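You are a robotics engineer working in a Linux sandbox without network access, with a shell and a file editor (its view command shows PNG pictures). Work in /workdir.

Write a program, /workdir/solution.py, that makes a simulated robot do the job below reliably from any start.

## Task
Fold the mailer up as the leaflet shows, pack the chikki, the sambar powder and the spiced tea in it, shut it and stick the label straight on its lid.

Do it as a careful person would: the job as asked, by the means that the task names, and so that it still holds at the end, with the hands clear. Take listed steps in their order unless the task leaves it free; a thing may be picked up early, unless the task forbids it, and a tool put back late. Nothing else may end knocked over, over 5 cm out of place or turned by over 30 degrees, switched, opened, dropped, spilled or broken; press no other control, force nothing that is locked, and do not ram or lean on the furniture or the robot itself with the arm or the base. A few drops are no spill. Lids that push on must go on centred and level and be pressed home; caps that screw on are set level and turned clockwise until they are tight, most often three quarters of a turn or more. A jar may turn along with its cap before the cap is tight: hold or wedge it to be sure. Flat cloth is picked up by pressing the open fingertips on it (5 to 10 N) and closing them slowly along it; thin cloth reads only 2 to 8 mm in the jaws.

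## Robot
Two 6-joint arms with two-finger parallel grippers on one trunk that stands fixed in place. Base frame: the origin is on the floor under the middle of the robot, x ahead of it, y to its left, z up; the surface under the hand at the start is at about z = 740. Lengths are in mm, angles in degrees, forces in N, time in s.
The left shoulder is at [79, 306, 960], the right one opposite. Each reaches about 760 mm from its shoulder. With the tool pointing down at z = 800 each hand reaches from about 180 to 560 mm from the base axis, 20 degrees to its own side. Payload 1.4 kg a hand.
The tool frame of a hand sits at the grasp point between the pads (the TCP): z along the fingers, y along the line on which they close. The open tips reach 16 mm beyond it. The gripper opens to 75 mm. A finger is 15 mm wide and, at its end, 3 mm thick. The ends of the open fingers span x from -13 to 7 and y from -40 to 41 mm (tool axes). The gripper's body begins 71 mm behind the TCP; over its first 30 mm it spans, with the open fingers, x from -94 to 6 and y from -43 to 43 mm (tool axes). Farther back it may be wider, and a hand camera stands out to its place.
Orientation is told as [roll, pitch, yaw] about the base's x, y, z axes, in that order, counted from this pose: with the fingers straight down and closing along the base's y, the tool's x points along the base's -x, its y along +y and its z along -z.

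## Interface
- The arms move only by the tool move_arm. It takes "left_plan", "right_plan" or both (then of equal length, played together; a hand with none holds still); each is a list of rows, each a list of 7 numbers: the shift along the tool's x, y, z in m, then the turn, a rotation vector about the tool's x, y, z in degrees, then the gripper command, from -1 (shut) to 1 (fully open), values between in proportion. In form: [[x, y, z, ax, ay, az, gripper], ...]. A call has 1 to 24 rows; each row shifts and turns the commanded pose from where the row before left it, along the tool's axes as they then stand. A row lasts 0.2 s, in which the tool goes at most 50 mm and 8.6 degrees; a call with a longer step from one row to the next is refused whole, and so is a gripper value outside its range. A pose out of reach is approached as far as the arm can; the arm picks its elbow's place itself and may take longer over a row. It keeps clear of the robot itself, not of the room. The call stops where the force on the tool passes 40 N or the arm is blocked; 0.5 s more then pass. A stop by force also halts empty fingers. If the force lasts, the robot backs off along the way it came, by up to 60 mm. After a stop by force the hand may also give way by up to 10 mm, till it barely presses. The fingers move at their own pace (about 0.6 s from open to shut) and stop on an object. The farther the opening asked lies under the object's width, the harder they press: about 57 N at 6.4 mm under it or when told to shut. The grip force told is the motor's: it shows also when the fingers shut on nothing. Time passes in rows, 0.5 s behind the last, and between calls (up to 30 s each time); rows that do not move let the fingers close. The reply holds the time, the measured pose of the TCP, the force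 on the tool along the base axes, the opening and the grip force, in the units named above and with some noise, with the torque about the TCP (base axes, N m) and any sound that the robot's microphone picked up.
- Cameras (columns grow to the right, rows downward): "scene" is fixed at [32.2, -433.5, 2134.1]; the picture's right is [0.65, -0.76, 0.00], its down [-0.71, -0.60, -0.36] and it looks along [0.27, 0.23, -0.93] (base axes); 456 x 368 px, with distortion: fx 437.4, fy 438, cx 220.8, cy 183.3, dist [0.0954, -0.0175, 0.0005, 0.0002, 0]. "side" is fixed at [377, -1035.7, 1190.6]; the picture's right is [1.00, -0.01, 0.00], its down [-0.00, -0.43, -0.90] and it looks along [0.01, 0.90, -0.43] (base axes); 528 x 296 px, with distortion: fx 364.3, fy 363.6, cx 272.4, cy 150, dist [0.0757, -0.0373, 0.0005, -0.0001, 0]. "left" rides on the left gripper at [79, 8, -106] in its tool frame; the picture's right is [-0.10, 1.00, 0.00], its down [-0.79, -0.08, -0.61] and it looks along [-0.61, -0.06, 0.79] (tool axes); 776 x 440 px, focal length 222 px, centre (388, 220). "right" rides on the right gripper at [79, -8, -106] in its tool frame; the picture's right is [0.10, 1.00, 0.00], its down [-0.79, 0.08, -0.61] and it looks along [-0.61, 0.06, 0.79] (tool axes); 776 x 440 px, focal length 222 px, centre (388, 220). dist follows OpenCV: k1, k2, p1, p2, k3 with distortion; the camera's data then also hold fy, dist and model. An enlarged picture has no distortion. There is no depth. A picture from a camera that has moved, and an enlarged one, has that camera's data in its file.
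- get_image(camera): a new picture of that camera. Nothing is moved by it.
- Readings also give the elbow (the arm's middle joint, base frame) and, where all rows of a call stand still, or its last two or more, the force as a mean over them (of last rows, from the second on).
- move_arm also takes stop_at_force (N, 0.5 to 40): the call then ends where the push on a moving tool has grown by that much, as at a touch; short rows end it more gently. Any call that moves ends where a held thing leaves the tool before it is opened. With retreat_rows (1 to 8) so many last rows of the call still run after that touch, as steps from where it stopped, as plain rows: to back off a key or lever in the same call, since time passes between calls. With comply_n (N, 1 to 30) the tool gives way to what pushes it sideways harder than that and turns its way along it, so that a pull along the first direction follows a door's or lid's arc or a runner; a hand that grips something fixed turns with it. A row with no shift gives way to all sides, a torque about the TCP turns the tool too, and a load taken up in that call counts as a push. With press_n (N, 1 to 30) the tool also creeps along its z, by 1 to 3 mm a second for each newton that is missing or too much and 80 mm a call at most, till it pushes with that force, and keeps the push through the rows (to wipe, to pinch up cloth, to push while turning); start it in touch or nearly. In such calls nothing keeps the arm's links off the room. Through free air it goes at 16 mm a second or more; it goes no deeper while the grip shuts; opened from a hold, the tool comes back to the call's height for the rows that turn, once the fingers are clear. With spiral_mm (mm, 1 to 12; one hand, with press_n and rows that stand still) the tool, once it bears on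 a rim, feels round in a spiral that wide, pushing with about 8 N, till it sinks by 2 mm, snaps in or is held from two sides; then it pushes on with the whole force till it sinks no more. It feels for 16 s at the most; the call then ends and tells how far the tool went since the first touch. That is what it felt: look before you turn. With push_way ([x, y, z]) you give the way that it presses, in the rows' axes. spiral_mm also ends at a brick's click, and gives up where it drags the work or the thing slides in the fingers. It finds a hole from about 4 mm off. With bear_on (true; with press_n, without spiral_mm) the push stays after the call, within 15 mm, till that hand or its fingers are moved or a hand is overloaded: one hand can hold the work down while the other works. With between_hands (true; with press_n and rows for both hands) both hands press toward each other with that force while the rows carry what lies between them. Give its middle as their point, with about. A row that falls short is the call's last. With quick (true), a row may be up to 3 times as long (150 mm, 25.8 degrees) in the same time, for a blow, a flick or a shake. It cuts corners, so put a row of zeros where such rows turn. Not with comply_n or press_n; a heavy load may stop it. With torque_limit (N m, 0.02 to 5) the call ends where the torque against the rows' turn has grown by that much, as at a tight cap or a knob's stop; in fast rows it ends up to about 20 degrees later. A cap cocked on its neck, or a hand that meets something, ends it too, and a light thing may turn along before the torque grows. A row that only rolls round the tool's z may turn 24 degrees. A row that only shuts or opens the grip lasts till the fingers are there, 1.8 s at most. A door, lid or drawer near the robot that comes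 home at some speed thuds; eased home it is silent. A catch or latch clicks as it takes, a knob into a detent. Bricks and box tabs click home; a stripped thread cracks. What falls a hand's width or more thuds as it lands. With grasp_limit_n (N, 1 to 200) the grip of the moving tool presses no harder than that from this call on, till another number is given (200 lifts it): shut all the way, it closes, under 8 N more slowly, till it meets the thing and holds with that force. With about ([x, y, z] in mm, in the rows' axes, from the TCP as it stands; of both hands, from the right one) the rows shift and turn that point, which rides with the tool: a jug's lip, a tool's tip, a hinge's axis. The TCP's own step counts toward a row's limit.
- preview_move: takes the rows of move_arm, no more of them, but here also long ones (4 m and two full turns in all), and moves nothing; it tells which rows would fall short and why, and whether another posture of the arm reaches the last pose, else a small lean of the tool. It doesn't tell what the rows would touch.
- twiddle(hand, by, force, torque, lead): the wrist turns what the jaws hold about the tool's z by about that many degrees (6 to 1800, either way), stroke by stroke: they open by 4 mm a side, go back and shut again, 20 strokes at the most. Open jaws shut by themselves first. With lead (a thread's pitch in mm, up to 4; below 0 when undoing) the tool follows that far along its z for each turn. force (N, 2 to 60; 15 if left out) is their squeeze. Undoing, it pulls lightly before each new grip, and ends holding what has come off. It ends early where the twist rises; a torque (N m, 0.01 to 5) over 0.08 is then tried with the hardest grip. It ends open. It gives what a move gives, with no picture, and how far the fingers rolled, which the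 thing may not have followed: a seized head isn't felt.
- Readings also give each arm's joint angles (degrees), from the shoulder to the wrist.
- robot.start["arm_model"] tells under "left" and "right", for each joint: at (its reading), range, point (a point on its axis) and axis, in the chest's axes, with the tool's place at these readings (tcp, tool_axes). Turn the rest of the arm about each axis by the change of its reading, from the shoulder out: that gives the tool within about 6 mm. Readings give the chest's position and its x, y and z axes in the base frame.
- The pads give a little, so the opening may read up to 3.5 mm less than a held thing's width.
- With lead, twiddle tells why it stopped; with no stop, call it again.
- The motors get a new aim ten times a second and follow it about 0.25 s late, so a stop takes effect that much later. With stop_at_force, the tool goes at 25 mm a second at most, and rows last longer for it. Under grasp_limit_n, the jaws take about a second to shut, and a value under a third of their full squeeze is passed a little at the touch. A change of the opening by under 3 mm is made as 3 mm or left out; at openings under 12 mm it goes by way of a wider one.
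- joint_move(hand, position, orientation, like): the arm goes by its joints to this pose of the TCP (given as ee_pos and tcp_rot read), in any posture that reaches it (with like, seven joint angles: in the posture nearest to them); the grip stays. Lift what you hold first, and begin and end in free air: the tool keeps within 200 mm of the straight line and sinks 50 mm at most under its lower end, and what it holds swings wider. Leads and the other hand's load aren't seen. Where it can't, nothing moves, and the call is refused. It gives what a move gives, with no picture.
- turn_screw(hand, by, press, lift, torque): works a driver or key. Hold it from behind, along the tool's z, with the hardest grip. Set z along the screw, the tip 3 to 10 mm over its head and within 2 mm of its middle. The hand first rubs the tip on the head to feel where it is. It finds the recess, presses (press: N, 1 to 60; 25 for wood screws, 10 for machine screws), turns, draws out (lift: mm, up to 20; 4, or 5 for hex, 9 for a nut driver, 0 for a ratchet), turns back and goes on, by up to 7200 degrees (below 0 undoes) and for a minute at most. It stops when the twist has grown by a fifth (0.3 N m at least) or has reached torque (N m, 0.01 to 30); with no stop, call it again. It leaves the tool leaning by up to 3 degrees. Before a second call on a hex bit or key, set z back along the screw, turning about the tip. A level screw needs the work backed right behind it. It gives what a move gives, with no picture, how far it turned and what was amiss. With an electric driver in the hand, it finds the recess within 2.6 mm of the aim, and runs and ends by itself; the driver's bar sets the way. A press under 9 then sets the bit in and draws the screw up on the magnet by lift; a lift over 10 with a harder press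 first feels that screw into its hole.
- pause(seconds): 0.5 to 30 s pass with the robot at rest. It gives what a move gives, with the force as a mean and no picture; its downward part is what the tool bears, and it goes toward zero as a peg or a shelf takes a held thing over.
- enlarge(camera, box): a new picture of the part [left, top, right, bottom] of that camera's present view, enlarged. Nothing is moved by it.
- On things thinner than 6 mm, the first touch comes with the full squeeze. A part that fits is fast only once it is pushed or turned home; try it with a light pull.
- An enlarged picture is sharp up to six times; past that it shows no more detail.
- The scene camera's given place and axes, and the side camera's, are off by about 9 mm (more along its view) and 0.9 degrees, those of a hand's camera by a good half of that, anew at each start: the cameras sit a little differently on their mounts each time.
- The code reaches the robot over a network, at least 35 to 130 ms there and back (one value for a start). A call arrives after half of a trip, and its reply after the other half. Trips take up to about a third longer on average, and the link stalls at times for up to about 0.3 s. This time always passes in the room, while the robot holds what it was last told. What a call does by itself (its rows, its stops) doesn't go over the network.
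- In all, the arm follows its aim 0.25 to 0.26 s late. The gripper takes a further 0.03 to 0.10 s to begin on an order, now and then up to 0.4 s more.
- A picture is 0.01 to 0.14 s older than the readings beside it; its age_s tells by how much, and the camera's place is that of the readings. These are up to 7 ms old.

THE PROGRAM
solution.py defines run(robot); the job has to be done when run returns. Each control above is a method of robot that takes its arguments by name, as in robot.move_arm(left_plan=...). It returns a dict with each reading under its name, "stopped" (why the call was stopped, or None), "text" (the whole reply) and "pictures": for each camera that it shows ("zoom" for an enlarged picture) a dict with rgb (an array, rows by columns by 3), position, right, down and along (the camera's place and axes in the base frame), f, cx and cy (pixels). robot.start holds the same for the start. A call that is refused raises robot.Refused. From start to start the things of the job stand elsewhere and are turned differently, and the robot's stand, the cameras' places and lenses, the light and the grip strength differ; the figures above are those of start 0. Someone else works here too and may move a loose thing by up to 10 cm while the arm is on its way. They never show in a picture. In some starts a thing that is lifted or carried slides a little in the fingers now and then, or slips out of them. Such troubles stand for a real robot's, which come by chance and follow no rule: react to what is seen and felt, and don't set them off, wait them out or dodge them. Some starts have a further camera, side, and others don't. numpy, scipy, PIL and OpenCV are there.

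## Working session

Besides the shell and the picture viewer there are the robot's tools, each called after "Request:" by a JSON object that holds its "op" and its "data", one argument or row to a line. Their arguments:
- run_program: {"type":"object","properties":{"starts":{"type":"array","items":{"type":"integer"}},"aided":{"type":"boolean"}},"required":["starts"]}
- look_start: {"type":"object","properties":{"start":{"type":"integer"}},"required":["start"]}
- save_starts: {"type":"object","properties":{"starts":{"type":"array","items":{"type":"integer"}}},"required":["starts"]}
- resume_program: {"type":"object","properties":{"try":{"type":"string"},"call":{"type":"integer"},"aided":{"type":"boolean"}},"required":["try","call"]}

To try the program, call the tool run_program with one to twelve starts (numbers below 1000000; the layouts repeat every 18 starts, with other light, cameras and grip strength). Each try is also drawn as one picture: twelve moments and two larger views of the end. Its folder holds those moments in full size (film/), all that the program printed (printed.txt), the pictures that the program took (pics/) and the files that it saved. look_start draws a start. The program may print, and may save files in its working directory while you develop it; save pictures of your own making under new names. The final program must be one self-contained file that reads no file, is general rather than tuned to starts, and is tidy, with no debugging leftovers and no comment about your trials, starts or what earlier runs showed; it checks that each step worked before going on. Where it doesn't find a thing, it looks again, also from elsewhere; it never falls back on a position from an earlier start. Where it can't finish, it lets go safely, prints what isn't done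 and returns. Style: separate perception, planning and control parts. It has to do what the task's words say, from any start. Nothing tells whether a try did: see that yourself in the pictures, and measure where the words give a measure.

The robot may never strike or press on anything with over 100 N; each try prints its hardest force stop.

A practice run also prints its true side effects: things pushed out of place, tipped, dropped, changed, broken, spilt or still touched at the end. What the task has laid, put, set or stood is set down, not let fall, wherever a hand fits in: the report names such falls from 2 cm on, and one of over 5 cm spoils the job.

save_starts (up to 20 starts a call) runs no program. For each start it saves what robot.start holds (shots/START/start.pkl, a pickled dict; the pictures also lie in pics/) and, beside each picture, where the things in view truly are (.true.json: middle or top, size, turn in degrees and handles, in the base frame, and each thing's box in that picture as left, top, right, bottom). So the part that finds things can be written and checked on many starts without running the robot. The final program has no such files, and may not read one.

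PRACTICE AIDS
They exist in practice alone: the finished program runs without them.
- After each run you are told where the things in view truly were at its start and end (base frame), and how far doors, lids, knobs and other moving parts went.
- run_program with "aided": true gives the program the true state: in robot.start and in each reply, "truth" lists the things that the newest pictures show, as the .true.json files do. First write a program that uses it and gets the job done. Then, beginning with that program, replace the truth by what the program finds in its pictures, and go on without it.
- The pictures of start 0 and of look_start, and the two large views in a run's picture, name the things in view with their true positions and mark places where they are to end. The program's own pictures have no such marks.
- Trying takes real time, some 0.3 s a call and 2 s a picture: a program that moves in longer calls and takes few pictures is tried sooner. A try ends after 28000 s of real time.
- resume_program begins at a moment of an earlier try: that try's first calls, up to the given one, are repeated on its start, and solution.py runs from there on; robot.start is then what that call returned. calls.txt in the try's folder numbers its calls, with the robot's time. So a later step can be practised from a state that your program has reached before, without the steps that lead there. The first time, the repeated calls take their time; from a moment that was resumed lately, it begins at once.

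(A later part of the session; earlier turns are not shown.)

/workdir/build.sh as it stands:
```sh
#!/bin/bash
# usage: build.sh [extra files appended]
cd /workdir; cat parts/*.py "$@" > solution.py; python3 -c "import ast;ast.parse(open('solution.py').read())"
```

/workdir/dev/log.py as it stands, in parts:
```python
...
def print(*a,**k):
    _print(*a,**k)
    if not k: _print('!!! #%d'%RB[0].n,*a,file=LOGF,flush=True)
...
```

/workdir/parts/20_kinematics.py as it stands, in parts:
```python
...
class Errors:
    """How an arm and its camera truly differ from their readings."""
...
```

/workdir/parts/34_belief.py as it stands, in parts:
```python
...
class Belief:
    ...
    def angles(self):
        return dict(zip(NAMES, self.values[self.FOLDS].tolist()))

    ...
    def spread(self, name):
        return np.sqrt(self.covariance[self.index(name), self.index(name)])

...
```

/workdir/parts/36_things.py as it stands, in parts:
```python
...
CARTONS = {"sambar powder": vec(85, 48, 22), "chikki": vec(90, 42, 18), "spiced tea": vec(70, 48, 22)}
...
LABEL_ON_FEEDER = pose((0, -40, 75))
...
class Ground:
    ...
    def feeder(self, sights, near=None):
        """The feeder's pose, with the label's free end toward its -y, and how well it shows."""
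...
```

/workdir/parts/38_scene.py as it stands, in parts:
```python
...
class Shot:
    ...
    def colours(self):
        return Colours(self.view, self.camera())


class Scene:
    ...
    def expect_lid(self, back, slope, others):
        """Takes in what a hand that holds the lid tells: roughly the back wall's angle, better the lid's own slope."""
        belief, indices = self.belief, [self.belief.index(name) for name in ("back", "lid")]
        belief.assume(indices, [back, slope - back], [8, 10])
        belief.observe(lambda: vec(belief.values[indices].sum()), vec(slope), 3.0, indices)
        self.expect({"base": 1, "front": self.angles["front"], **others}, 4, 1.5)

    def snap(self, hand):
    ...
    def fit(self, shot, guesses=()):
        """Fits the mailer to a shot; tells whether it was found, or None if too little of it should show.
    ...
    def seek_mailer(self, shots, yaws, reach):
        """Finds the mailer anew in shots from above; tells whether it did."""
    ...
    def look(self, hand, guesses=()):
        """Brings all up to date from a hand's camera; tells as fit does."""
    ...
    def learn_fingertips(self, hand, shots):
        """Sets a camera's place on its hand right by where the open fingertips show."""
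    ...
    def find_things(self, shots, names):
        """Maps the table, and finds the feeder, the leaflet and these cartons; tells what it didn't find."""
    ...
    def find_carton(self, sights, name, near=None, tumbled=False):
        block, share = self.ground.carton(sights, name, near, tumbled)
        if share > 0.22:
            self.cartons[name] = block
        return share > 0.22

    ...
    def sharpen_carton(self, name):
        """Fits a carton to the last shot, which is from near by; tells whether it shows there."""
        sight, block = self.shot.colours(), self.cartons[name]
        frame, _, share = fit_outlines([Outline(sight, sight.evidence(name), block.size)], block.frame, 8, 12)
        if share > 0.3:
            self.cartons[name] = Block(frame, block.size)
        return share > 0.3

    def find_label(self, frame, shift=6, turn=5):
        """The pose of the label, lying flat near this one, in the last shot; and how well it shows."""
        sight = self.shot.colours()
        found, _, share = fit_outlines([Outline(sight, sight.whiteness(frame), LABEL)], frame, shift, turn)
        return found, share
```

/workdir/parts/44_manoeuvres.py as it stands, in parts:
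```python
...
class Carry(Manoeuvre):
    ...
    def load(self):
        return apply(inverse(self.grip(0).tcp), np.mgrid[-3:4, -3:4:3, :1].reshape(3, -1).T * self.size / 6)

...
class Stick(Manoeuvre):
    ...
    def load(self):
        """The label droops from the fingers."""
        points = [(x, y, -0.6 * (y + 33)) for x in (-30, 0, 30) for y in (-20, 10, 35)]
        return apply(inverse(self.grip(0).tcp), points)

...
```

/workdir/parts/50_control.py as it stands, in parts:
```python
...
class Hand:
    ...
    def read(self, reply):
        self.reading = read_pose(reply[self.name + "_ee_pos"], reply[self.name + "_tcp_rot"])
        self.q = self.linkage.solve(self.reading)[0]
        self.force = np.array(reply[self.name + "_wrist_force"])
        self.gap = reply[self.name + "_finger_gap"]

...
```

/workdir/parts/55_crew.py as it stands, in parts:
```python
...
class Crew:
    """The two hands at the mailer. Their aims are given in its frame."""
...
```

```bash
cd /workdir; cat parts/36_things.py parts/46_layout.py
```

```text
# ============================================================================
# Perception: the other things on the table
# ============================================================================

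CARTONS = {"sambar powder": vec(85, 48, 22), "chikki": vec(90, 42, 18), "spiced tea": vec(70, 48, 22)}
FEEDER, LABEL = vec(120, 112, 73), vec(60, 90, 0)
LABEL_ON_FEEDER = pose((0, -40, 75))
CORNERS = np.array(list(itertools.product((-0.5, 0.5), (-0.5, 0.5), (0, 1))))
FACES = np.array([(0, 2, 3, 1), (4, 5, 7, 6), (0, 1, 5, 4), (2, 6, 7, 3), (0, 4, 6, 2), (1, 3, 7, 5)])


def flat_poses(places):
    """Poses of rows of x, y and yaw."""
    x, y, yaw = np.moveaxis(np.asarray(places, float), -1, 0)
    result = np.tile(np.eye(4), x.shape + (1, 1))
    result[..., 0, :], result[..., 1, :] = (np.stack(row, -1) for row in (
        (cosd(yaw), -sind(yaw), 0 * x, x), (sind(yaw), cosd(yaw), 0 * x, y)))
    return result


class Colours:
    """For each pixel of a view, from 0 to 1: how much it looks like each kind of thing."""

    def __init__(self, view, camera):
        self.view, self.camera = view, camera
        self.relative = (view.rgb + 3) / np.float32(view.table + 3)
        red, green = np.moveaxis(tint(view.rgb) - tint(view.table), -1, 0)
        self.light = light = self.relative.mean(-1)
        self.like = {
            "sambar powder": step(red, 0.6, 0.95) * step(green, 0.75, 0.5),
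            "chikki": step(green, 0.7, 1.1) * step(red, 0.85, 0.65) * step(red, -0.05, 0.1),
            "spiced tea": step(red, -0.2, -0.45) * step(green, -0.1, 0.1),
            "feeder": step(light, 0.85, 0.7) * step(green, -0.05, -0.11) * step(np.abs(red), 0.2, 0.1),
            "table": step(np.hypot(red, green), 0.16, 0.09) * step(light, 0.4, 0.6) * step(light, 1.55, 1.35),
            "card": view.cardness(view.rgb) * step(light, 0.35, 0.5),
            "paper": step(self.relative.min(-1), 1.15, 1.4)}
        self.open = np.pad(view.robot_depth[2:-2, 2:-2] > 1000, 2)

    def at(self, points, image):
        """An image's values where these points of the base frame show; 0 where they don't."""
        seen = apply(inverse(self.camera), points)
        return self.view.at(self.view.project(seen), np.float32(image)) * self.view.shows(seen)

    def evidence(self, name):
        """Pixels speak for a thing by its colour, and against it where the table or the card shows."""
        return self.like[name] - (1 - self.like[name]) * np.maximum(self.like["table"], self.like["card"])

    def whiteness(self, frame):
        """Evidence for the label, judged by the lightest part of where it is believed to be."""
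        light = self.relative.min(-1)
        white = np.percentile(self.at(apply(frame, LABEL * np.mgrid[-8:9, -8:9, :1].T / 16), light), 85)
        return 2 * step(light / max(white, 0.8), 0.6, 0.85) - 1


class Outline:
    """Sums up the evidence in one picture within the outline of a box that is carried by the pose sought."""

    PARTS = (np.arange(20)[:, None] + 0.5) / 20

    def __init__(self, colours, evidence, size, offset=np.eye(4)):
        self.view, self.camera, self.corners = colours.view, colours.camera, apply(offset, CORNERS * size)
        self.sums = np.cumsum(np.float32(evidence * colours.open), 1)

    def cover(self, frames):
        """For each pose: the evidence within the outline, summed along its rim, and the outline's area."""
        seen = inverse(self.camera) @ frames
        corners = self.corners @ np.swapaxes(seen[:, :3, :3], 1, 2) + seen[:, None, :3, 3]
        faces = self.view.project(corners)[:, FACES] - (0.5, 0)
        sides = np.roll(faces, -1, 2) - faces
        rims = self.view.at(faces[..., None, :] + sides[..., None, :] * self.PARTS, self.sums).mean(-1)
        areas = dot(faces[..., 0] + sides[..., 0] / 2, sides[..., 1])
        facing = (areas > 0) & (corners[..., 2] > 20).all(-1, keepdims=True)
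        return dot(dot(rims, sides[..., 1]), facing), dot(areas, facing)


def fit_outlines(outlines, frame, shift, turn):
    """The pose, near this one and in its plane, that covers most evidence; that evidence; and its best share."""
    chance, middle, spread = np.random.default_rng(0), np.zeros((1, 3)), vec(shift, shift, turn)
    for _ in range(9):
        tries = np.vstack([middle, np.repeat(middle, 150 // len(middle), 0) + spread * chance.normal(size=(150, 3))])
        scores = sum(outline.cover(frame @ flat_poses(tries))[0] for outline in outlines)
        middle, spread = tries[np.argsort(-scores)[:5]], spread * 0.55
    found = frame @ flat_poses(middle[:1])
    totals, areas = np.hstack([outline.cover(found) for outline in outlines])
    return found[0], totals.sum(), (totals / (areas + 30)).max()


def find_front_edge(sights, level):
    """The pose of the table's front edge, with x onto the table: there the dark floor ends and the top begins.

    Where no edge shows, the table reaches under the robot's body.
    """
    x, yaw = np.mgrid[90:400:3, -30:31]
    frames = pose((0, 0, level)) @ flat_poses(np.stack([x, 0 * x, yaw], -1))
    line, score = np.c_[np.zeros(41), np.linspace(-400, 400, 41), np.zeros(41)], 0
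    for sight in sights:
        floor, top = (sight.at((line + EX * off) @ np.swapaxes(frames[..., :3, :3], -1, -2) + frames[..., None, :3, 3],
                               sight.light) for off in (-6, 6))
        score += (step(top / (floor + 1e-3), 1.3, 1.8) * (floor > 0)).sum(-1)
    return frames[np.unravel_index(score.argmax(), score.shape)] if score.max() > 20 else pose((150, 0, level))


class Ground:
    """The table top as a map, on which things are sought."""

    CELL, DEPTH = 6, 620
    GRID = np.mgrid[60:960:CELL, -750:750:CELL].transpose(1, 2, 0).astype(float)

    def __init__(self, sights, level):
        """sights: the Colours of some views."""
        self.level, self.edge = level, find_front_edge(sights, level)
        self.points = np.insert(self.GRID, 2, level, -1)
        self.on_table = np.abs(self.inside(self.points) - self.DEPTH / 2) < self.DEPTH / 2
        seen = np.max([each.at(self.points, each.like["table"]) for each in sights], 0) * self.on_table
        bare = cv2.medianBlur(np.uint8(seen > 0.4), 5)
        self.bare = cv2.distanceTransform(np.pad(bare, 1), cv2.DIST_L2, 5)[1:-1, 1:-1] * self.CELL

    def cell(self, points):
        return np.int32(((points[..., :2] - self.GRID[0, 0]) / self.CELL + 0.5).clip(0, vec(*self.bare.shape) - 1))

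    def inside(self, points):
        """How far behind the table's front edge these points lie."""
        return apply(inverse(self.edge), points)[..., 0]

    def spot(self, sights, name, height, width, near=None):
        """The place on the table that shows most of a thing's colour."""
        seen = sum(each.at(self.points + EZ * height, each.like[name]) for each in sights) * self.on_table
        if near is not None:
            seen *= np.linalg.norm(self.GRID - near[:2], axis=-1) < 170
        seen = cv2.GaussianBlur(seen, (0, 0), width / 3 / self.CELL)
        return pose(self.points[np.unravel_index(seen.argmax(), seen.shape)])

    def carton(self, sights, name, near=None, tumbled=False):
        """A carton, lying flat or, if it has tumbled, maybe on its side; and how well it shows."""
        start, found = self.spot(sights, name, 18, 50, near), []
        for size in [CARTONS[name]] + [CARTONS[name][[0, 2, 1]]] * tumbled:
            outlines = [Outline(each, each.evidence(name), size) for each in sights]
            frame, total, share = fit_outlines(outlines, start, 8, 60)
            found.append((total * (0.9 if found else 1), Block(frame, size), share))
        return max(found, key=first)[1:]

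    def feeder(self, sights, near=None):
        """The feeder's pose, with the label's free end toward its -y, and how well it shows."""
        outlines = [Outline(each, each.evidence("feeder"), FEEDER) for each in sights]
        frame, _, share = fit_outlines(outlines, self.spot(sights, "feeder", 30, 130, near), 20, 40)
        labels = [Outline(each, 2 * each.like["paper"] - 1, LABEL, LABEL_ON_FEEDER) for each in sights]
        turns = frame @ flat_poses([(0, 0, yaw) for yaw in (0, 90, 180, 270)])
        frame = turns[sum(label.cover(turns)[0] for label in labels).argmax()]
        return fit_outlines(outlines + labels, frame, 4, 3)[0], share

    def leaflet(self, sights, label):
        """The room that the leaflet takes up, leaning back from its foot; None if it isn't near."""
        white = np.zeros(self.GRID.shape[:2], bool)
        for each in sights:
            eye = each.camera[:3, 3]
            past_label = np.linalg.norm(np.cross(units(self.points - eye), label - eye), axis=-1) > 75
            white |= (each.at(self.points, each.like["paper"]) > 0.5) & past_label
        white &= (self.inside(self.points) > 300) & (np.abs(self.GRID[..., 1]) < 520)
        _, parts, stats, _ = cv2.connectedComponentsWithStats(np.uint8(white))
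        points = self.GRID[np.isin(parts, 1 + np.flatnonzero(stats[1:, 4] > 150))]
        if len(points) < 100:
            return None
        feet = []
        for yaw in range(-40, 41, 2):
            local = points @ rot(EZ * yaw)[:2, :2]
            foot = local[local[:, 0] < np.percentile(local[:, 0], 0.5) + 15]
            feet.append((len(foot), yaw, foot[:, 0].min(), foot[:, 1].min(), foot[:, 1].max()))
        _, yaw, x, low, high = max(feet)
        foot = pose(rotation=rot(EZ * yaw)) @ pose((x, (low + high) / 2, self.level), rot(EY * 20))
        return Block(foot @ pose((60, 0, 0)), (120, high - low + 20, 320))


def find_fingertips(views, expected):
    """Where the open fingers end in a hand's pictures: they alone are dark in all of them."""
    light = np.max([view.rgb[..., 0] / view.table[0] for view in views], 0)
    found = []
    for x, y in np.int32(expected):
        patch = cv2.resize(light[y - 25:y + 25, x - 30:x + 30], None, fx=4, fy=4)
        dark = np.uint8(patch < 0.6 * np.percentile(patch[-40:], 15) + 0.4 * np.percentile(patch[:60], 30))
        _, parts, stats, _ = cv2.connectedComponentsWithStats(dark)
        rows, columns = np.nonzero(parts == 1 + stats[1:, 4].argmax())
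        tip = vec(columns[rows < rows.min() + 3].mean() + 0.5, rows.min())
        found.append(vec(x - 30, y - 25) + tip / 4 - 0.5)
    return np.array(found)


# ============================================================================
# Planning: where on the table the work is done, and how things get there
# ============================================================================

FLAT = dict.fromkeys(NAMES, 0.0)
STARTED = {**FLAT, "front": 13, ("inner", 1): 14, ("inner", -1): 14}
FRONT_UP = {**STARTED, "front": 87, "back": 16, "lid": -16}
BACK_UP = {**FRONT_UP, "back": 84, "lid": -29}
EARS_IN = {**BACK_UP, **dict.fromkeys(ears(1) + ears(-1), 86)}
WALLS_UP = {**EARS_IN, **dict.fromkeys(walls(1) + walls(-1) + ["back"], 90)}
LID_UP = {**WALLS_UP, "lid": 3}
WINGS_IN = {**LID_UP, ("wing", 1): 90, ("wing", -1): 90}


def foresee_walls(left, right):
    """The steps that fold the walls, each as the manoeuvres that can do it, with the mailer as it will then be."""
    found = [PushOver(right, STARTED), Straddle(right, FRONT_UP), Lever(right, FLAT, "front"), Lever(left, FLAT, "back")]
    for hand in (left, right):
        side = -hand.sign
        found += [Scoop(hand, EARS_IN), Lever(hand, FLAT, ("inner", side))]
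        found += [Roll(hand, {**EARS_IN, **strip_shape(side, 52, 16, 14)})]
        found += [EarFold(hand, BACK_UP, name) for name in ears(side)]
    return [[LiftBack(left, FRONT_UP), LiftBack(right, FRONT_UP)]] + [[each] for each in found]


def foresee_lid(left, right, angles):
    """Likewise the steps that close the lid, from these angles on."""
    found = [Shut(right, {**WINGS_IN, "flap": 66}), LidFold(right, WINGS_IN, "flap")]
    for hand in (left, right):
        wing = "wing", -hand.sign
        found += [WingRoll(hand, {**LID_UP, wing: 62}), LidFold(hand, LID_UP, wing)]
    return [[LidRaise(left, dict(angles)), LidRaise(right, dict(angles))]] + [[each] for each in found]


def rim_points(frame, angles):
    """Points along the edges of the mailer's panels."""
    frames = (frame @ all_placed(angles))[BLANK.panel[::4]]
    return np.einsum("nij,nj->ni", frames[:, :3, :3], BLANK.points[::4]) + frames[:, :3, 3]


def elbow_room(frame, angles, blocks):
    """How far the mailer is from the nearest block."""
    points = rim_points(frame, angles) + EZ * 5
    return min(block.distance(points).min() for block in blocks)


def remoteness(a, b):
    """About how far the mailer's parts go between two poses."""
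    change = difference(a, b)
    return np.hypot(np.linalg.norm(change[:2]), 2.6 * change[5])


def choose_place(steps, frame, angles, ground, blocks, depth):
    """The pose at which these steps have most room; the present one if that is nearly as good.

    depth: how far behind the table's edge the middle of the base is to lie.
    """
    def hardship(candidate, limit=np.inf):
        total = (max(depth - ground.inside(apply(candidate, [(-98, 0, 0), (98, 0, 0)])).min(), 0) / 25) ** 2
        total += (max(25 - elbow_room(candidate, angles, blocks), 0) / 25) ** 2 + remoteness(frame, candidate) / 3000
        for manoeuvres in steps:
            if total < limit:
                total += max(1 - best_of(manoeuvres, candidate, blocks)[0], 0) ** 2
        return total

    def placed_at(place):
        return pose((*place[:2], frame[2, 3]), rot(EZ * place[2]))

    best, least = None, np.inf
    for place in itertools.product((350, 310, 400), (20, 90), (-90,)):
        total = hardship(placed_at(place), least)
        if total < least:
            best, least = vec(*place), total
    for size in (30, 30, 15, 15):
        for way in np.vstack([np.diag((1, 1, 0.3)), -np.diag((1, 1, 0.3))]):
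            total = hardship(placed_at(best + way * size), least)
            if total < least:
                best, least = best + way * size, total
    return frame if hardship(frame, least + 0.1) < least + 0.1 else placed_at(best)


# Corners in the flat blank's outline: where a fingertip sits in each, and the ways it can push there
NOTCHES = [(vec(s * 156, e * 65.5, 0), np.array([(-s, 0, 0), (0, -e, 0)])) for s in SIDES for e in SIDES]
NOTCHES += [(vec(s * 88.5, 236.5, 0), np.array([(-s, 0, 0), (-0.33 * s, -0.94, 0)])) for s in SIDES]
NOTCHES += [(vec(0, -116, 0), np.array([(0.7, 0.7, 0), (-0.7, 0.7, 0)]))]


class Nudge(Manoeuvre):
    """A fingertip in a notch of the flat blank, which it pushes along through a move."""

    touched, working = ["table"] + NAMES, 14

    def __init__(self, hand, notch, move):
        super().__init__(hand, FLAT)
        (self.spot, self.ways), self.move = notch, move

    def variants(self):
        return STANCES

    def cost(self):
        return 1.5 * (1 + self.variant[2, 2])

    def place(self, part, back=0):
        return apply(blend(np.eye(4), self.move, part), self.spot - unit(self.ways.sum(0)) * back)

    def aim(self, part, back=0, up=0):
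        return touch(self.place(part, back) + EZ * up, self.variant)

    def stages(self):
        return [(Aim(place + EZ * 4, self.variant, 0, (0, 0, 14)), {}) for place in self.places]

    def tabulate(self):
        self.places = [self.place(0, 16), self.place(0.5), self.place(1)]
        return super().tabulate()


def can_push(notches, move):
    """Whether fingertips in these notches can overcome the blank's friction all through a move."""
    def wrenches(points, forces):
        return np.c_[forces[:, :2], np.cross(points, forces)[:, 2] / 150]

    pushes = np.vstack([wrenches(spot, ways @ rot(EZ * slip)) for spot, ways in notches for slip in (-6, 6)])
    change = difference(np.eye(4), move)
    for part in (0, 1):
        sliding = change[:3] @ rot(change[3:] * part) + np.cross(np.radians(change[3:]), BLANK.inside)
        forces, missing = nnls(pushes.T, wrenches(BLANK.inside, units(sliding)).mean(0))
        if missing > 0.02 or forces.sum() > 2.5:
            return False
    return True


def plan_shove(hands, frame, goal, ground, blocks):
    """The two hands' parts in the shove that gets the flat blank nearest to a goal; None if there is none."""
    shifts = [(0, 0, 0)] + [vec(cosd(way), sind(way), 0) * far for far in (25, 55) for way in range(0, 360, 45)]
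    ends = [shifted(blend(frame, goal, part), shift) for part in (1, 0.75, 0.55, 0.4, 0.25) for shift in shifts]
    wanted = min(elbow_room(frame, FLAT, blocks) - 1, elbow_room(goal, FLAT, blocks) - 1, 10)
    for end in sorted(ends, key=lambda each: remoteness(each, goal)):
        move, way = inverse(frame) @ end, [blend(frame, end, part) for part in (0, 0.25, 0.5, 0.75, 1)]
        if (abs(heading(move[:, 0])) > 62 or remoteness(end, goal) > 0.9 * remoteness(frame, goal)
                or min(elbow_room(each, FLAT, blocks) for each in way) < wanted):
            continue
        usable = [index for index, (spot, _) in enumerate(NOTCHES)
                  if min(ground.inside(apply(each, spot)) for each in way) > 25]
        pairs = [pair for pair in itertools.permutations(usable, 2) if can_push([NOTCHES[i] for i in pair], move)]
        nudges = {(hand, i): Nudge(hand, NOTCHES[i], move) for pair in pairs for hand, i in zip(hands, pair)}
        eases = {key: nudge.choose(frame, blocks) - nudge.cost() for key, nudge in nudges.items()}
        for pair in sorted(pairs, key=lambda pair: -min(eases[key] for key in zip(hands, pair)))[:4]:
            one, other = (nudges[key] for key in zip(hands, pair))
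            if min(one.choose(frame, blocks), other.choose(frame, blocks, one.sweep(frame))) > 0.45:
                return one, other
    return None


def needed_ground(ground, frames, angles, balls):
    """How far each cell of the table is from what the mailer and the arms need of it near the top."""
    taken = np.zeros(ground.bare.shape, np.uint8)
    low = balls[..., 2] - RADII < ground.level + 38
    spots = [(centre, radius + 10) for centre, radius in zip(balls[low], np.broadcast_to(RADII, low.shape)[low])]
    for frame in frames:
        points = np.vstack([rim_points(frame, angles), apply(frame, BLANK.inside[::3])])
        spots += [(point, 16) for point in points]
    for centre, radius in spots:
        cv2.circle(taken, ground.cell(centre)[::-1].tolist(), int(radius / ground.CELL + 0.5), 1, -1)
    return cv2.distanceTransform(1 - taken, cv2.DIST_L2, 5) * ground.CELL


def spare_spots(ground, free, hand, blocks):
    """Poses for a carton on bare table that isn't needed, where this hand reaches it well."""
    reach = ground.points - hand.linkage.foot * (1, 1, 0)
    room = np.min([free - 12, ground.bare - 12, *(block.distance(ground.points + EZ * 5) - 30 for block in blocks)], 0)
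    comfort = (np.abs(np.linalg.norm(reach[..., :2], axis=-1) - 340) + 0.3 * np.abs(reach[..., 1])
               + 20 * np.maximum(50 - room, 0) + 5 * np.maximum(260 - ground.points[..., 0], 0))
    spots = []
    for _ in range(3):
        cell = np.unravel_index(comfort.argmin(), comfort.shape)
        spots += [pose(ground.points[cell] + EZ, rot(EZ * (heading(reach[cell]) + turn))) for turn in (0, 180)]
        comfort[np.linalg.norm(ground.points - ground.points[cell], axis=-1) < 40] = np.inf
    return spots
```

```bash
cd /workdir; cat > dev/t_scene.py <<'E'
import sys,glob,json,pickle
from PIL import Image
for f in sorted(glob.glob('/workdir/parts/*.py')): exec(compile(open(f).read(),f,'exec'))
S=sys.argv[1]; D='/workdir/runs/082_start%s/pics/'%S
def pic(n):
    d=json.load(open(D+n+'.json')); d['rgb']=np.array(Image.open(D+n+'.png').convert('RGB')); return d
START=pickle.load(open('/workdir/shots/%s/start.pkl'%S,'rb'))
class R:
    start=START; seq={'left':['003_left','008_left'],'right':['004_right','009_right']}; k=0
    def get_image(s,camera): return {'pictures':{camera:pic(s.seq[camera][s.k])}}
r=R(); c=Crew(r); sc=c.scene
a=[sc.snap(h) for h in c.hands]; print(sc.seek_mailer(a,np.r_[-180:180:4],350)); r.k=1
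b=[sc.snap(h) for h in c.hands]; [sc.fit(x) for x in b]; print(sc.find_things(a+b,CARTONS), sc.feeder[:3,3], sc.leaflet)
for h in c.hands: print(sc.look(h,[{'front':30}])); print([sc.sharpen_carton(n) for n in CARTONS]); print(sc.find_label(sc.feeder@LABEL_ON_FEEDER)[1])
sc.learn_fingertips(c.left,[a[0],b[0]]); print(c.left.errors.values[Errors.MOUNT])
sc.expect_lid(30,10,{('wing',1):3}); print(sc.angles['back'],sc.angles['lid'], sc.belief.spread('back'))
print(sc.find_carton([x.colours() for x in b],'chikki',tumbled=True), sc.cartons['chikki'].size)
E
python dev/t_scene.py 0
```

```text
True
[] [ 609.28192606 -313.73757857  741.85933626] <__main__.Block object at 0x7fa6132ef750>
True
[np.True_, np.False_, np.False_]
0.7191201295909594
True
[np.False_, np.True_, np.True_]
0.6829425534592739
[-5.96574024  3.40681275  6.33790238  0.17347673 -0.17171068 -0.02166336]
30.0 -20.0 6.350094441972098
True [90. 42. 18.]
```

```bash
cd /workdir; ./build.sh dev/log.py
```

```text
(no output)
```

Request:
{"op": "run_program", "data": {
  "starts": [0,1,2,3,4,6,9,12,13,14,15,16],
  "aided": true
}}

```text
start 0: the program ran to its end; ended at 1640 s after 878 calls; force stops 1, the hardest at 40 N; side effects: none; picture: runs/083_start0/film.png
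truly, at the start (base frame, mm): mailer middle [430.0, -55.0, 741.0], turned -78.0 degrees; chikki middle [466.0, -539.0, 749.0], turned -163.0 degrees; mailer inside top [434.0, -55.0, 743.0], turned -78.0 degrees; sambar powder middle [387.0, 283.0, 751.0], turned -107.0 degrees; spiced tea middle [400.0, -350.0, 751.0], turned -130.0 degrees; label middle [577.0, -318.0, 815.0], turned -78.0 degrees; mailer right front ear middle [368.0, -193.0, 741.0], turned to -0.0 degrees (shut 90.0, open 0.0); mailer right inner wall middle [472.0, -250.0, 741.0], turned to 0.0 degrees (shut 90.0, open 0.0); mailer right wall top middle [465.0, -217.0, 741.0], turned to 0.0 degrees (shut 90.0, open 0.0); mailer right outer wall middle [457.0, -182.0, 741.0], turned to -0.0 degrees (shut 90.0, open 0.0); mailer front wall middle [341.0, -75.0, 741.0], turned to 0.0 degrees (shut 90.0, open 0.0); mailer left inner wall middle [387.0, 139.0, 741.0], turned to 0.0 degrees (shut 90.0, open 0.0); mailer right back ear middle [543.0, -155.0, 741.0], turned to 0.0 degrees (shut 90.0, open 0.0); mailer left wall top middle [395.0, 106.0, 741.0], turned to 0.0 degrees (shut 90.0, open 0.0); label feeder middle [614.0, -310.0, 777.0], turned -78.0 degrees; mailer left outer wall middle [402.0, 72.0, 741.0], turned to -0.0 degrees (shut 90.0, open 0.0)
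truly, at the end (base frame, mm): mailer middle [372.0, -8.0, 742.0], turned -90.0 degrees; chikki middle [466.0, -539.0, 749.0], turned -163.0 degrees; mailer inside top [376.0, -8.0, 743.0], turned -90.0 degrees; sambar powder middle [387.0, 286.0, 751.0], turned -105.0 degrees; spiced tea middle [379.0, -451.0, 751.0], turned 154.0 degrees; label middle [577.0, -318.0, 815.0], turned -78.0 degrees; mailer left inner wall middle [373.0, 190.0, 748.0], turned to 14.3 degrees (shut 90.0, open 0.0); mailer right inner wall middle [371.0, -206.0, 749.0], turned to 15.2 degrees (shut 90.0, open 0.0); mailer left wall top middle [373.0, 157.0, 742.0], turned to -1.4 degrees (shut 90.0, open 0.0); mailer right wall top middle [371.0, -173.0, 742.0], turned to -1.1 degrees (shut 90.0, open 0.0); mailer left outer wall middle [373.0, 122.0, 742.0], turned to 0.0 degrees (shut 90.0, open 0.0); mailer right outer wall middle [371.0, -138.0, 742.0], turned to 0.2 degrees (shut 90.0, open 0.0); mailer left front ear middle [283.0, 113.0, 742.0], turned to 0.2 degrees (shut 90.0, open 0.0); mailer right front ear middle [282.0, -129.0, 742.0], turned to 0.1 degrees (shut 90.0, open 0.0); mailer left back ear middle [462.0, 112.0, 742.0], turned to 0.2 degrees (shut 90.0, open 0.0); mailer right back ear middle [461.0, -130.0, 742.0], turned to 0.2 degrees (shut 90.0, open 0.0)
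truly, parts that move: mailer right front ear turns from 90 (shut) to 0 (open) degrees: -0 at the start, -0 to 0.2 on the way, 0.1 at the end; mailer right inner wall turns from 90 (shut) to 0 (open) degrees: 0 at the start, 0 to 39.9 on the way, 15.2 at the end; mailer right wall top turns from 90 (shut) to 0 (open) degrees: 0 at the start, -4.6 to 1 on the way, -1.1 at the end; mailer right outer wall turns from 90 (shut) to 0 (open) degrees: -0 at the start, -1.1 to 0.2 on the way, 0.2 at the end; mailer front wall turns from 90 (shut) to 0 (open) degrees: 0 at the start, 0 to 0.2 on the way, 0.2 at the end; mailer left inner wall turns from 90 (shut) to 0 (open) degrees: 0 at the start, 0 to 39.1 on the way, 14.3 at the end; mailer right back ear turns from 90 (shut) to 0 (open) degrees: 0 at the start, 0 to 0.2 on the way, 0.2 at the end; mailer left wall top turns from 90 (shut) to 0 (open) degrees: 0 at the start, -4.7 to 0.6 on the way, -1.4 at the end
moving the sambar powder aside: it keeps moving
moving the sambar powder aside: it keeps moving
moving the sambar powder aside: it keeps moving
moving the sambar powder aside: it keeps moving
moving the sambar powder aside: it keeps moving
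moving the sambar powder aside: it keeps moving
moving the sambar powder aside: it keeps moving
moving the sambar powder aside: it keeps moving
moving the sambar powder aside: it keeps moving
moving the sambar powder aside: it keeps moving
moving the sambar powder aside: it keeps moving
moving the sambar powder aside: it keeps moving
moving the sambar powder aside: it keeps moving
moving the sambar powder aside: it keeps moving
moving the sambar powder aside: it keeps moving
moving the sambar powder aside: it keeps moving
moving the sambar powder aside: it keeps moving
moving the sambar powder aside: it keeps moving
moving the sambar powder aside: it keeps moving
moving the sambar powder aside: it keeps moving
moving the sambar powder aside: it keeps moving
moving the sambar powder aside: it keeps moving
moving the sambar powder aside: it keeps moving
moving the sambar powder aside: it keeps moving
moving the sambar powder aside: it keeps moving
starting a side wall: the fingers shut on nothing
moving the sambar powder aside: it keeps moving
moving the sambar powder aside: it keeps moving
moving the sambar powder aside: it keeps moving
moving the sambar powder aside: it keeps moving
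moving the sambar powder aside: it keeps moving
moving the sambar powder aside: it keeps moving
moving the sambar powder aside: it keeps moving
moving the sambar powder aside: it keeps moving
moving the sambar powder aside: it keeps moving
moving the sambar powder aside: it keeps moving
starting a side wall: stopped in row 2 (left hand): the force on the tool passed its limit at 40 N (the readings are from after the stop); the commanded pose is now the measured one
Failed: starting a side wall. Not done: fold the front and back walls; fold the ears; fold the side walls; pack the cartons; shut the lid; stick the label straight on the lid.

start 1: the program ran to its end; ended at 795 s after 375 calls; force stops 2, the hardest at 55 N; side effects: parcel left side is still touched; parcel front is still touched; picture: runs/083_start1/film.png
truly, at the start (base frame, mm): mailer middle [424.0, -67.0, 741.0], turned -70.0 degrees; chikki middle [374.0, -493.0, 749.0], turned -108.0 degrees; mailer inside top [428.0, -66.0, 743.0], turned -70.0 degrees; sambar powder middle [593.0, 218.0, 751.0], turned 149.0 degrees; spiced tea middle [491.0, -373.0, 751.0], turned -46.0 degrees; label middle [601.0, -313.0, 815.0], turned -73.0 degrees; mailer right front ear middle [382.0, -212.0, 741.0], turned to -0.0 degrees (shut 90.0, open 0.0); mailer left front ear middle [299.0, 16.0, 741.0], turned to -0.0 degrees (shut 90.0, open 0.0); mailer left outer wall middle [380.0, 55.0, 741.0], turned to -0.0 degrees (shut 90.0, open 0.0); mailer left wall top middle [368.0, 88.0, 741.0], turned to 0.0 degrees (shut 90.0, open 0.0); mailer left inner wall middle [356.0, 120.0, 741.0], turned to 0.0 degrees (shut 90.0, open 0.0); mailer front wall middle [339.0, -98.0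, 741.0], turned to 0.0 degrees (shut 90.0, open 0.0); mailer right outer wall middle [468.0, -190.0, 741.0], turned to -0.0 degrees (shut 90.0, open 0.0); mailer right wall top middle [480.0, -222.0, 741.0], turned to 0.0 degrees (shut 90.0, open 0.0); mailer right inner wall middle [492.0, -255.0, 741.0], turned to 0.0 degrees (shut 90.0, open 0.0); mailer left back ear middle [466.0, 77.0, 741.0], turned to 0.0 degrees (shut 90.0, open 0.0)
truly, at the end (base frame, mm): mailer middle [264.0, -203.0, 824.0], turned -28.0 degrees; chikki middle [374.0, -493.0, 749.0], turned -108.0 degrees; mailer inside top [266.0, -199.0, 822.0], turned -28.0 degrees; sambar powder middle [393.0, 395.0, 751.0], turned -163.0 degrees; spiced tea middle [491.0, -373.0, 751.0], turned -46.0 degrees; label middle [601.0, -313.0, 815.0], turned -73.0 degrees; mailer right front ear middle [359.0, -259.0, 820.0], turned to 85.4 degrees (shut 90.0, open 0.0); mailer right inner wall middle [392.0, -219.0, 813.0], turned to 69.4 degrees (shut 90.0, open 0.0); mailer front wall middle [280.0, -242.0, 881.0], turned to 80.6 degrees (shut 90.0, open 0.0); mailer right wall top middle [404.0, -237.0, 789.0], turned to 38.0 degrees (shut 90.0, open 0.0); mailer right outer wall middle [371.0, -241.0, 781.0], turned to 50.3 degrees (shut 90.0, open 0.0); mailer right back ear middle [367.0, -192.0, 773.0], turned to 80.7 degrees (shut 90.0, open 0.0); mailer back wall middle [287.0, -134.0, 802.0], turned to 70.5 degrees (shut 90.0, open 0.0); mailer left front ear middle [207.0, -180.0, 917.0], turned to 80.9 degrees (shut 90.0, open 0.0); mailer right lid wing middle [417.0, -106.0, 759.0], turned to 0.2 degrees (shut 90.0, open 0.0); mailer lid middle [332.0, -62.0, 813.0], turned to -30.9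 degrees (shut 90.0, open 0.0)
truly, parts that move: mailer right front ear turns from 90 (shut) to 0 (open) degrees: -0 at the start, -12.9 to 146.7 on the way, 85.4 at the end; mailer left front ear turns from 90 (shut) to 0 (open) degrees: -0 at the start, -12.9 to 147 on the way, 80.9 at the end; mailer left outer wall turns from 90 (shut) to 0 (open) degrees: -0 at the start, -0.1 to 3.3 on the way, 1.2 at the end; mailer left wall top turns from 90 (shut) to 0 (open) degrees: 0 at the start, -1.5 to 2 on the way, -0.2 at the end; mailer left inner wall turns from 90 (shut) to 0 (open) degrees: 0 at the start, 0 to 38.5 on the way, 15.2 at the end; mailer front wall turns from 90 (shut) to 0 (open) degrees: 0 at the start, 0 to 141.1 on the way, 80.6 at the end; mailer right outer wall turns from 90 (shut) to 0 (open) degrees: -0 at the start, -0.8 to 90.4 on the way, 50.3 at the end; mailer right wall top turns from 90 (shut) to 0 (open) degrees: 0 at the start, -1.5 to 71.7 on the way, 38 at the end
starting the back wall: the fingers shut on nothing
starting the back wall: stopped in row 19 (left hand): the arm was blocked; the commanded pose is now the measured one
starting the back wall: stopped in row 19 (left hand): the arm was blocked; the commanded pose is now the measured one
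folding the back wall: stopped in row 4 (left hand): the arm was blocked; the commanded pose is now the measured one
folding an ear: stopped in row 2 (left hand): the force on the tool passed its limit at 40 N (the readings are from after the stop); the commanded pose is now the measured one
rolling a side wall: stopped in row 2 (right hand): the held thing left the tool; the commanded pose is now the measured one
rolling a side wall: the fingers shut on nothing
rolling a side wall: the fingers shut on nothing
Failed: rolling a side wall. Not done: fold the side walls; pack the cartons; shut the lid; stick the label straight on the lid.

start 2: the program ran to its end; ended at 789 s after 382 calls; force stops 2, the hardest at 46 N; side effects: none; picture: runs/083_start2/film.png
truly, at the start (base frame, mm): mailer middle [270.0, 41.0, 741.0], turned -51.0 degrees; chikki middle [422.0, -293.0, 749.0], turned -40.0 degrees; mailer inside top [273.0, 43.0, 743.0], turned -51.0 degrees; sambar powder middle [458.0, 418.0, 751.0], turned -103.0 degrees; spiced tea middle [253.0, -197.0, 751.0], turned -26.0 degrees; label middle [540.0, -245.0, 815.0], turned -72.0 degrees; mailer back wall middle [340.0, 98.0, 741.0], turned to -0.0 degrees (shut 90.0, open 0.0); mailer right inner wall middle [395.0, -114.0, 741.0], turned to 0.0 degrees (shut 90.0, open 0.0); mailer right wall top middle [373.0, -87.0, 741.0], turned to 0.0 degrees (shut 90.0, open 0.0); mailer lid middle [409.0, 154.0, 741.0], turned to -0.0 degrees (shut 90.0, open 0.0); mailer right front ear middle [277.0, -110.0, 741.0], turned to -0.0 degrees (shut 90.0, open 0.0); mailer right outer wall middle [352.0, -60.0, 741.0], turned to -0.0 degrees (shut 90.0, open 0.0); mailer right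 back ear middle [415.0, 3.0, 741.0], turned to 0.0 degrees (shut 90.0, open 0.0); mailer left back ear middle [263.0, 191.0, 741.0], turned to 0.0 degrees (shut 90.0, open 0.0); mailer right lid wing middle [479.0, 68.0, 741.0], turned to 0.0 degrees (shut 90.0, open 0.0); mailer left lid wing middle [341.0, 240.0, 741.0], turned to 0.0 degrees (shut 90.0, open 0.0)
truly, at the end (base frame, mm): mailer middle [304.0, 119.0, 797.0], turned -98.0 degrees; chikki middle [380.0, -411.0, 749.0], turned -19.0 degrees; mailer inside top [307.0, 118.0, 794.0], turned -98.0 degrees; sambar powder middle [458.0, 418.0, 751.0], turned -103.0 degrees; spiced tea middle [293.0, -502.0, 751.0], turned -40.0 degrees; label middle [540.0, -245.0, 815.0], turned -72.0 degrees; mailer left front ear middle [337.0, 212.0, 839.0], turned to 85.6 degrees (shut 90.0, open 0.0); mailer left outer wall middle [344.0, 232.0, 805.0], turned to 52.0 degrees (shut 90.0, open 0.0); mailer left wall top middle [374.0, 247.0, 814.0], turned to 44.1 degrees (shut 90.0, open 0.0); mailer left inner wall middle [380.0, 216.0, 817.0], turned to 68.5 degrees (shut 90.0, open 0.0); mailer left back ear middle [358.0, 209.0, 774.0], turned to 85.4 degrees (shut 90.0, open 0.0); mailer front wall middle [315.0, 117.0, 864.0], turned to 87.5 degrees (shut 90.0, open 0.0); mailer left lid wing middle [456.0, 209.0, 755.0], turned to 5.9 degrees (shut 90.0, open 0.0); mailer back wall middle [353.0, 112.0, 750.0], turned to 87.2 degrees (shut 90.0, open 0.0); mailer lid middle [440.0, 100.0, 752.0], turned to -21.3 degrees (shut 90.0, open 0.0); mailer right front ear middle [310.0, 22.0, 839.0], turned to 89.5 degrees (shut 90.0, open 0.0)
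truly, parts that move: mailer back wall turns from 90 (shut) to 0 (open) degrees: -0 at the start, -0.3 to 135.8 on the way, 87.2 at the end; mailer right inner wall turns from 90 (shut) to 0 (open) degrees: 0 at the start, 0 to 108.6 on the way, 98.9 at the end; mailer right wall top turns from 90 (shut) to 0 (open) degrees: 0 at the start, -1.4 to 89.6 on the way, 80.3 at the end; mailer lid turns from 90 (shut) to 0 (open) degrees: -0 at the start, -46 to 2.4 on the way, -21.3 at the end; mailer right front ear turns from 90 (shut) to 0 (open) degrees: -0 at the start, -14.4 to 146.1 on the way, 89.5 at the end; mailer right outer wall turns from 90 (shut) to 0 (open) degrees: -0 at the start, -0.1 to 90.4 on the way, 89.6 at the end; mailer right back ear turns from 90 (shut) to 0 (open) degrees: 0 at the start, -1.8 to 145.9 on the way, 89.5 at the end; mailer left back ear turns from 90 (shut) to 0 (open) degrees: 0 at the start, -3.9 to 145.9 on the way, 85.4 at the end
starting a side wall: stopped in row 4 (left hand): the force on the tool passed its limit at 40 N (the readings are from after the stop); the commanded pose is now the measured one
folding an ear: the fingers shut on nothing
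folding an ear: the fingers shut on nothing
rolling a side wall: stopped in row 2 (left hand): the held thing left the tool; the commanded pose is now the measured one
rolling a side wall: the fingers shut on nothing
rolling a side wall: the fingers shut on nothing
Failed: rolling a side wall. Not done: fold the side walls; pack the cartons; shut the lid; stick the label straight on the lid.

start 3: the program ran to its end; ended at 4314 s after 2287 calls; force stops 2, the hardest at 40 N; side effects: none; picture: runs/083_start3/film.png
truly, at the start (base frame, mm): mailer middle [389.0, -1.0, 741.0], turned -39.0 degrees; chikki middle [419.0, -432.0, 749.0], turned -17.0 degrees; mailer inside top [391.0, 2.0, 743.0], turned -39.0 degrees; sambar powder middle [328.0, 332.0, 751.0], turned 81.0 degrees; spiced tea middle [372.0, -272.0, 751.0], turned -99.0 degrees; label middle [561.0, -347.0, 815.0], turned -82.0 degrees; mailer left outer wall middle [288.0, 81.0, 741.0], turned to -0.0 degrees (shut 90.0, open 0.0); mailer left front ear middle [239.0, 7.0, 741.0], turned to -0.0 degrees (shut 90.0, open 0.0); mailer left wall top middle [261.0, 103.0, 741.0], turned to -0.0 degrees (shut 90.0, open 0.0); mailer left inner wall middle [235.0, 125.0, 741.0], turned to -0.0 degrees (shut 90.0, open 0.0); mailer right front ear middle [426.0, -147.0, 741.0], turned to -0.0 degrees (shut 90.0, open 0.0); mailer left back ear middle [352.0, 145.0, 741.0], turned to 0.0 degrees (shut 90.0, open 0.0); mailer front wall middle [332.0, -71.0, 741.0], turned to 0.0 degrees (shut 90.0, open 0.0); mailer back wall middle [446.0, 69.0, 741.0], turned to -0.0 degrees (shut 90.0, open 0.0); mailer right outer wall middle [490.0, -83.0, 741.0], turned to -0.0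 degrees (shut 90.0, open 0.0); mailer left lid wing middle [417.0, 208.0, 741.0], turned to 0.0 degrees (shut 90.0, open 0.0)
truly, at the end (base frame, mm): mailer middle [369.0, 44.0, 742.0], turned -80.0 degrees; chikki middle [419.0, -432.0, 749.0], turned -17.0 degrees; mailer inside top [372.0, 44.0, 743.0], turned -80.0 degrees; sambar powder middle [328.0, 332.0, 751.0], turned 81.0 degrees; spiced tea middle [330.0, -510.0, 751.0], turned -37.0 degrees; label middle [561.0, -347.0, 815.0], turned -82.0 degrees; mailer left inner wall middle [333.0, 238.0, 750.0], turned to 15.6 degrees (shut 90.0, open 0.0); mailer right inner wall middle [404.0, -151.0, 752.0], turned to 18.9 degrees (shut 90.0, open 0.0); mailer left lid wing middle [466.0, 173.0, 845.0], turned to 14.1 degrees (shut 90.0, open 0.0); mailer left wall top middle [339.0, 206.0, 742.0], turned to 0.6 degrees (shut 90.0, open 0.0); mailer left back ear middle [416.0, 175.0, 769.0], turned to -1.1 degrees (shut 90.0, open 0.0); mailer right wall top middle [398.0, -119.0, 742.0], turned to -0.6 degrees (shut 90.0, open 0.0); mailer right front ear middle [349.0, -59.0, 775.0], turned to 85.3 degrees (shut 90.0, open 0.0); mailer left outer wall middle [345.0, 172.0, 741.0], turned to -0.0 degrees (shut 90.0, open 0.0); mailer left front ear middle [284.0, 151.0, 771.0], turned to -0.6 degrees (shut 90.0, open 0.0); mailer right outer wall middle [392.0, -84.0, 742.0], turned to 0.5 degrees (shut 90.0, open 0.0)
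truly, parts that move: mailer left outer wall turns from 90 (shut) to 0 (open) degrees: -0 at the start, -1.5 to 1.4 on the way, -0 at the end; mailer left front ear turns from 90 (shut) to 0 (open) degrees: -0 at the start, -11.4 to 0.2 on the way, -0.6 at the end; mailer left wall top turns from 90 (shut) to 0 (open) degrees: -0 at the start, -5.1 to 1 on the way, 0.6 at the end; mailer left inner wall turns from 90 (shut) to 0 (open) degrees: -0 at the start, -0 to 39.7 on the way, 15.6 at the end; mailer right front ear turns from 90 (shut) to 0 (open) degrees: -0 at the start, -11.4 to 145.9 on the way, 85.3 at the end; mailer left back ear turns from 90 (shut) to 0 (open) degrees: 0 at the start, -5.6 to 1.2 on the way, -1.1 at the end; mailer front wall turns from 90 (shut) to 0 (open) degrees: 0 at the start, 0 to 140.4 on the way, 81.3 at the end; mailer back wall turns from 90 (shut) to 0 (open) degrees: -0 at the start, -0.3 to 138.4 on the way, 68.4 at the end
ide: it keeps moving
moving the sambar powder aside: it keeps moving
moving the sambar powder aside: it keeps moving
moving the sambar powder aside: it keeps moving
moving the sambar powder aside: it keeps moving
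moving the sambar powder aside: it keeps moving
moving the sambar powder aside: it keeps moving
moving the sambar powder aside: it keeps moving
moving the sambar powder aside: it keeps moving
moving the sambar powder aside: it keeps moving
moving the sambar powder aside: it keeps moving
moving the sambar powder aside: it keeps moving
folding the back wall: stopped in row 4 (left hand): the arm was blocked; the commanded pose is now the measured one
moving the sambar powder aside: it keeps moving
moving the sambar powder aside: it keeps moving
moving the sambar powder aside: it keeps moving
moving the sambar powder aside: it keeps moving
moving the sambar powder aside: it keeps moving
folding the back wall: stopped in row 4 (left hand): the arm was blocked; the commanded pose is now the measured one
moving the sambar powder aside: it keeps moving
moving the sambar powder aside: it keeps moving
moving the sambar powder aside: it keeps moving
moving the sambar powder aside: it keeps moving
moving the sambar powder aside: it keeps moving
moving the sambar powder aside: it keeps moving
moving the sambar powder aside: it keeps moving
moving the sambar powder aside: it keeps moving
moving the sambar powder aside: it keeps moving
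moving the sambar powder aside: it keeps moving
moving the sambar powder aside: it keeps moving
moving the sambar powder aside: it keeps moving
moving the sambar powder aside: it keeps moving
moving the sambar powder aside: it keeps moving
moving the sambar powder aside: it keeps moving
folding an ear: there is no room for the hand
moving the sambar powder aside: it keeps moving
moving the sambar powder aside: it keeps moving
moving the sambar powder aside: it keeps moving
moving the sambar powder aside: it keeps moving
moving the sambar powder aside: it keeps moving
folding an ear: there is no room for the hand
moving the sambar powder aside: it keeps moving
moving the sambar powder aside: it keeps moving
moving the sambar powder aside: it keeps moving
moving the sambar powder aside: it keeps moving
moving the sambar powder aside: it keeps moving
folding an ear: there is no room for the hand
Failed: folding an ear. Not done: fold the ears; fold the side walls; pack the cartons; shut the lid; stick the label straight on the lid.

start 4: the program ran to its end; ended at 666 s after 361 calls; force stops 3, the hardest at 42 N; side effects: none; picture: runs/083_start4/film.png
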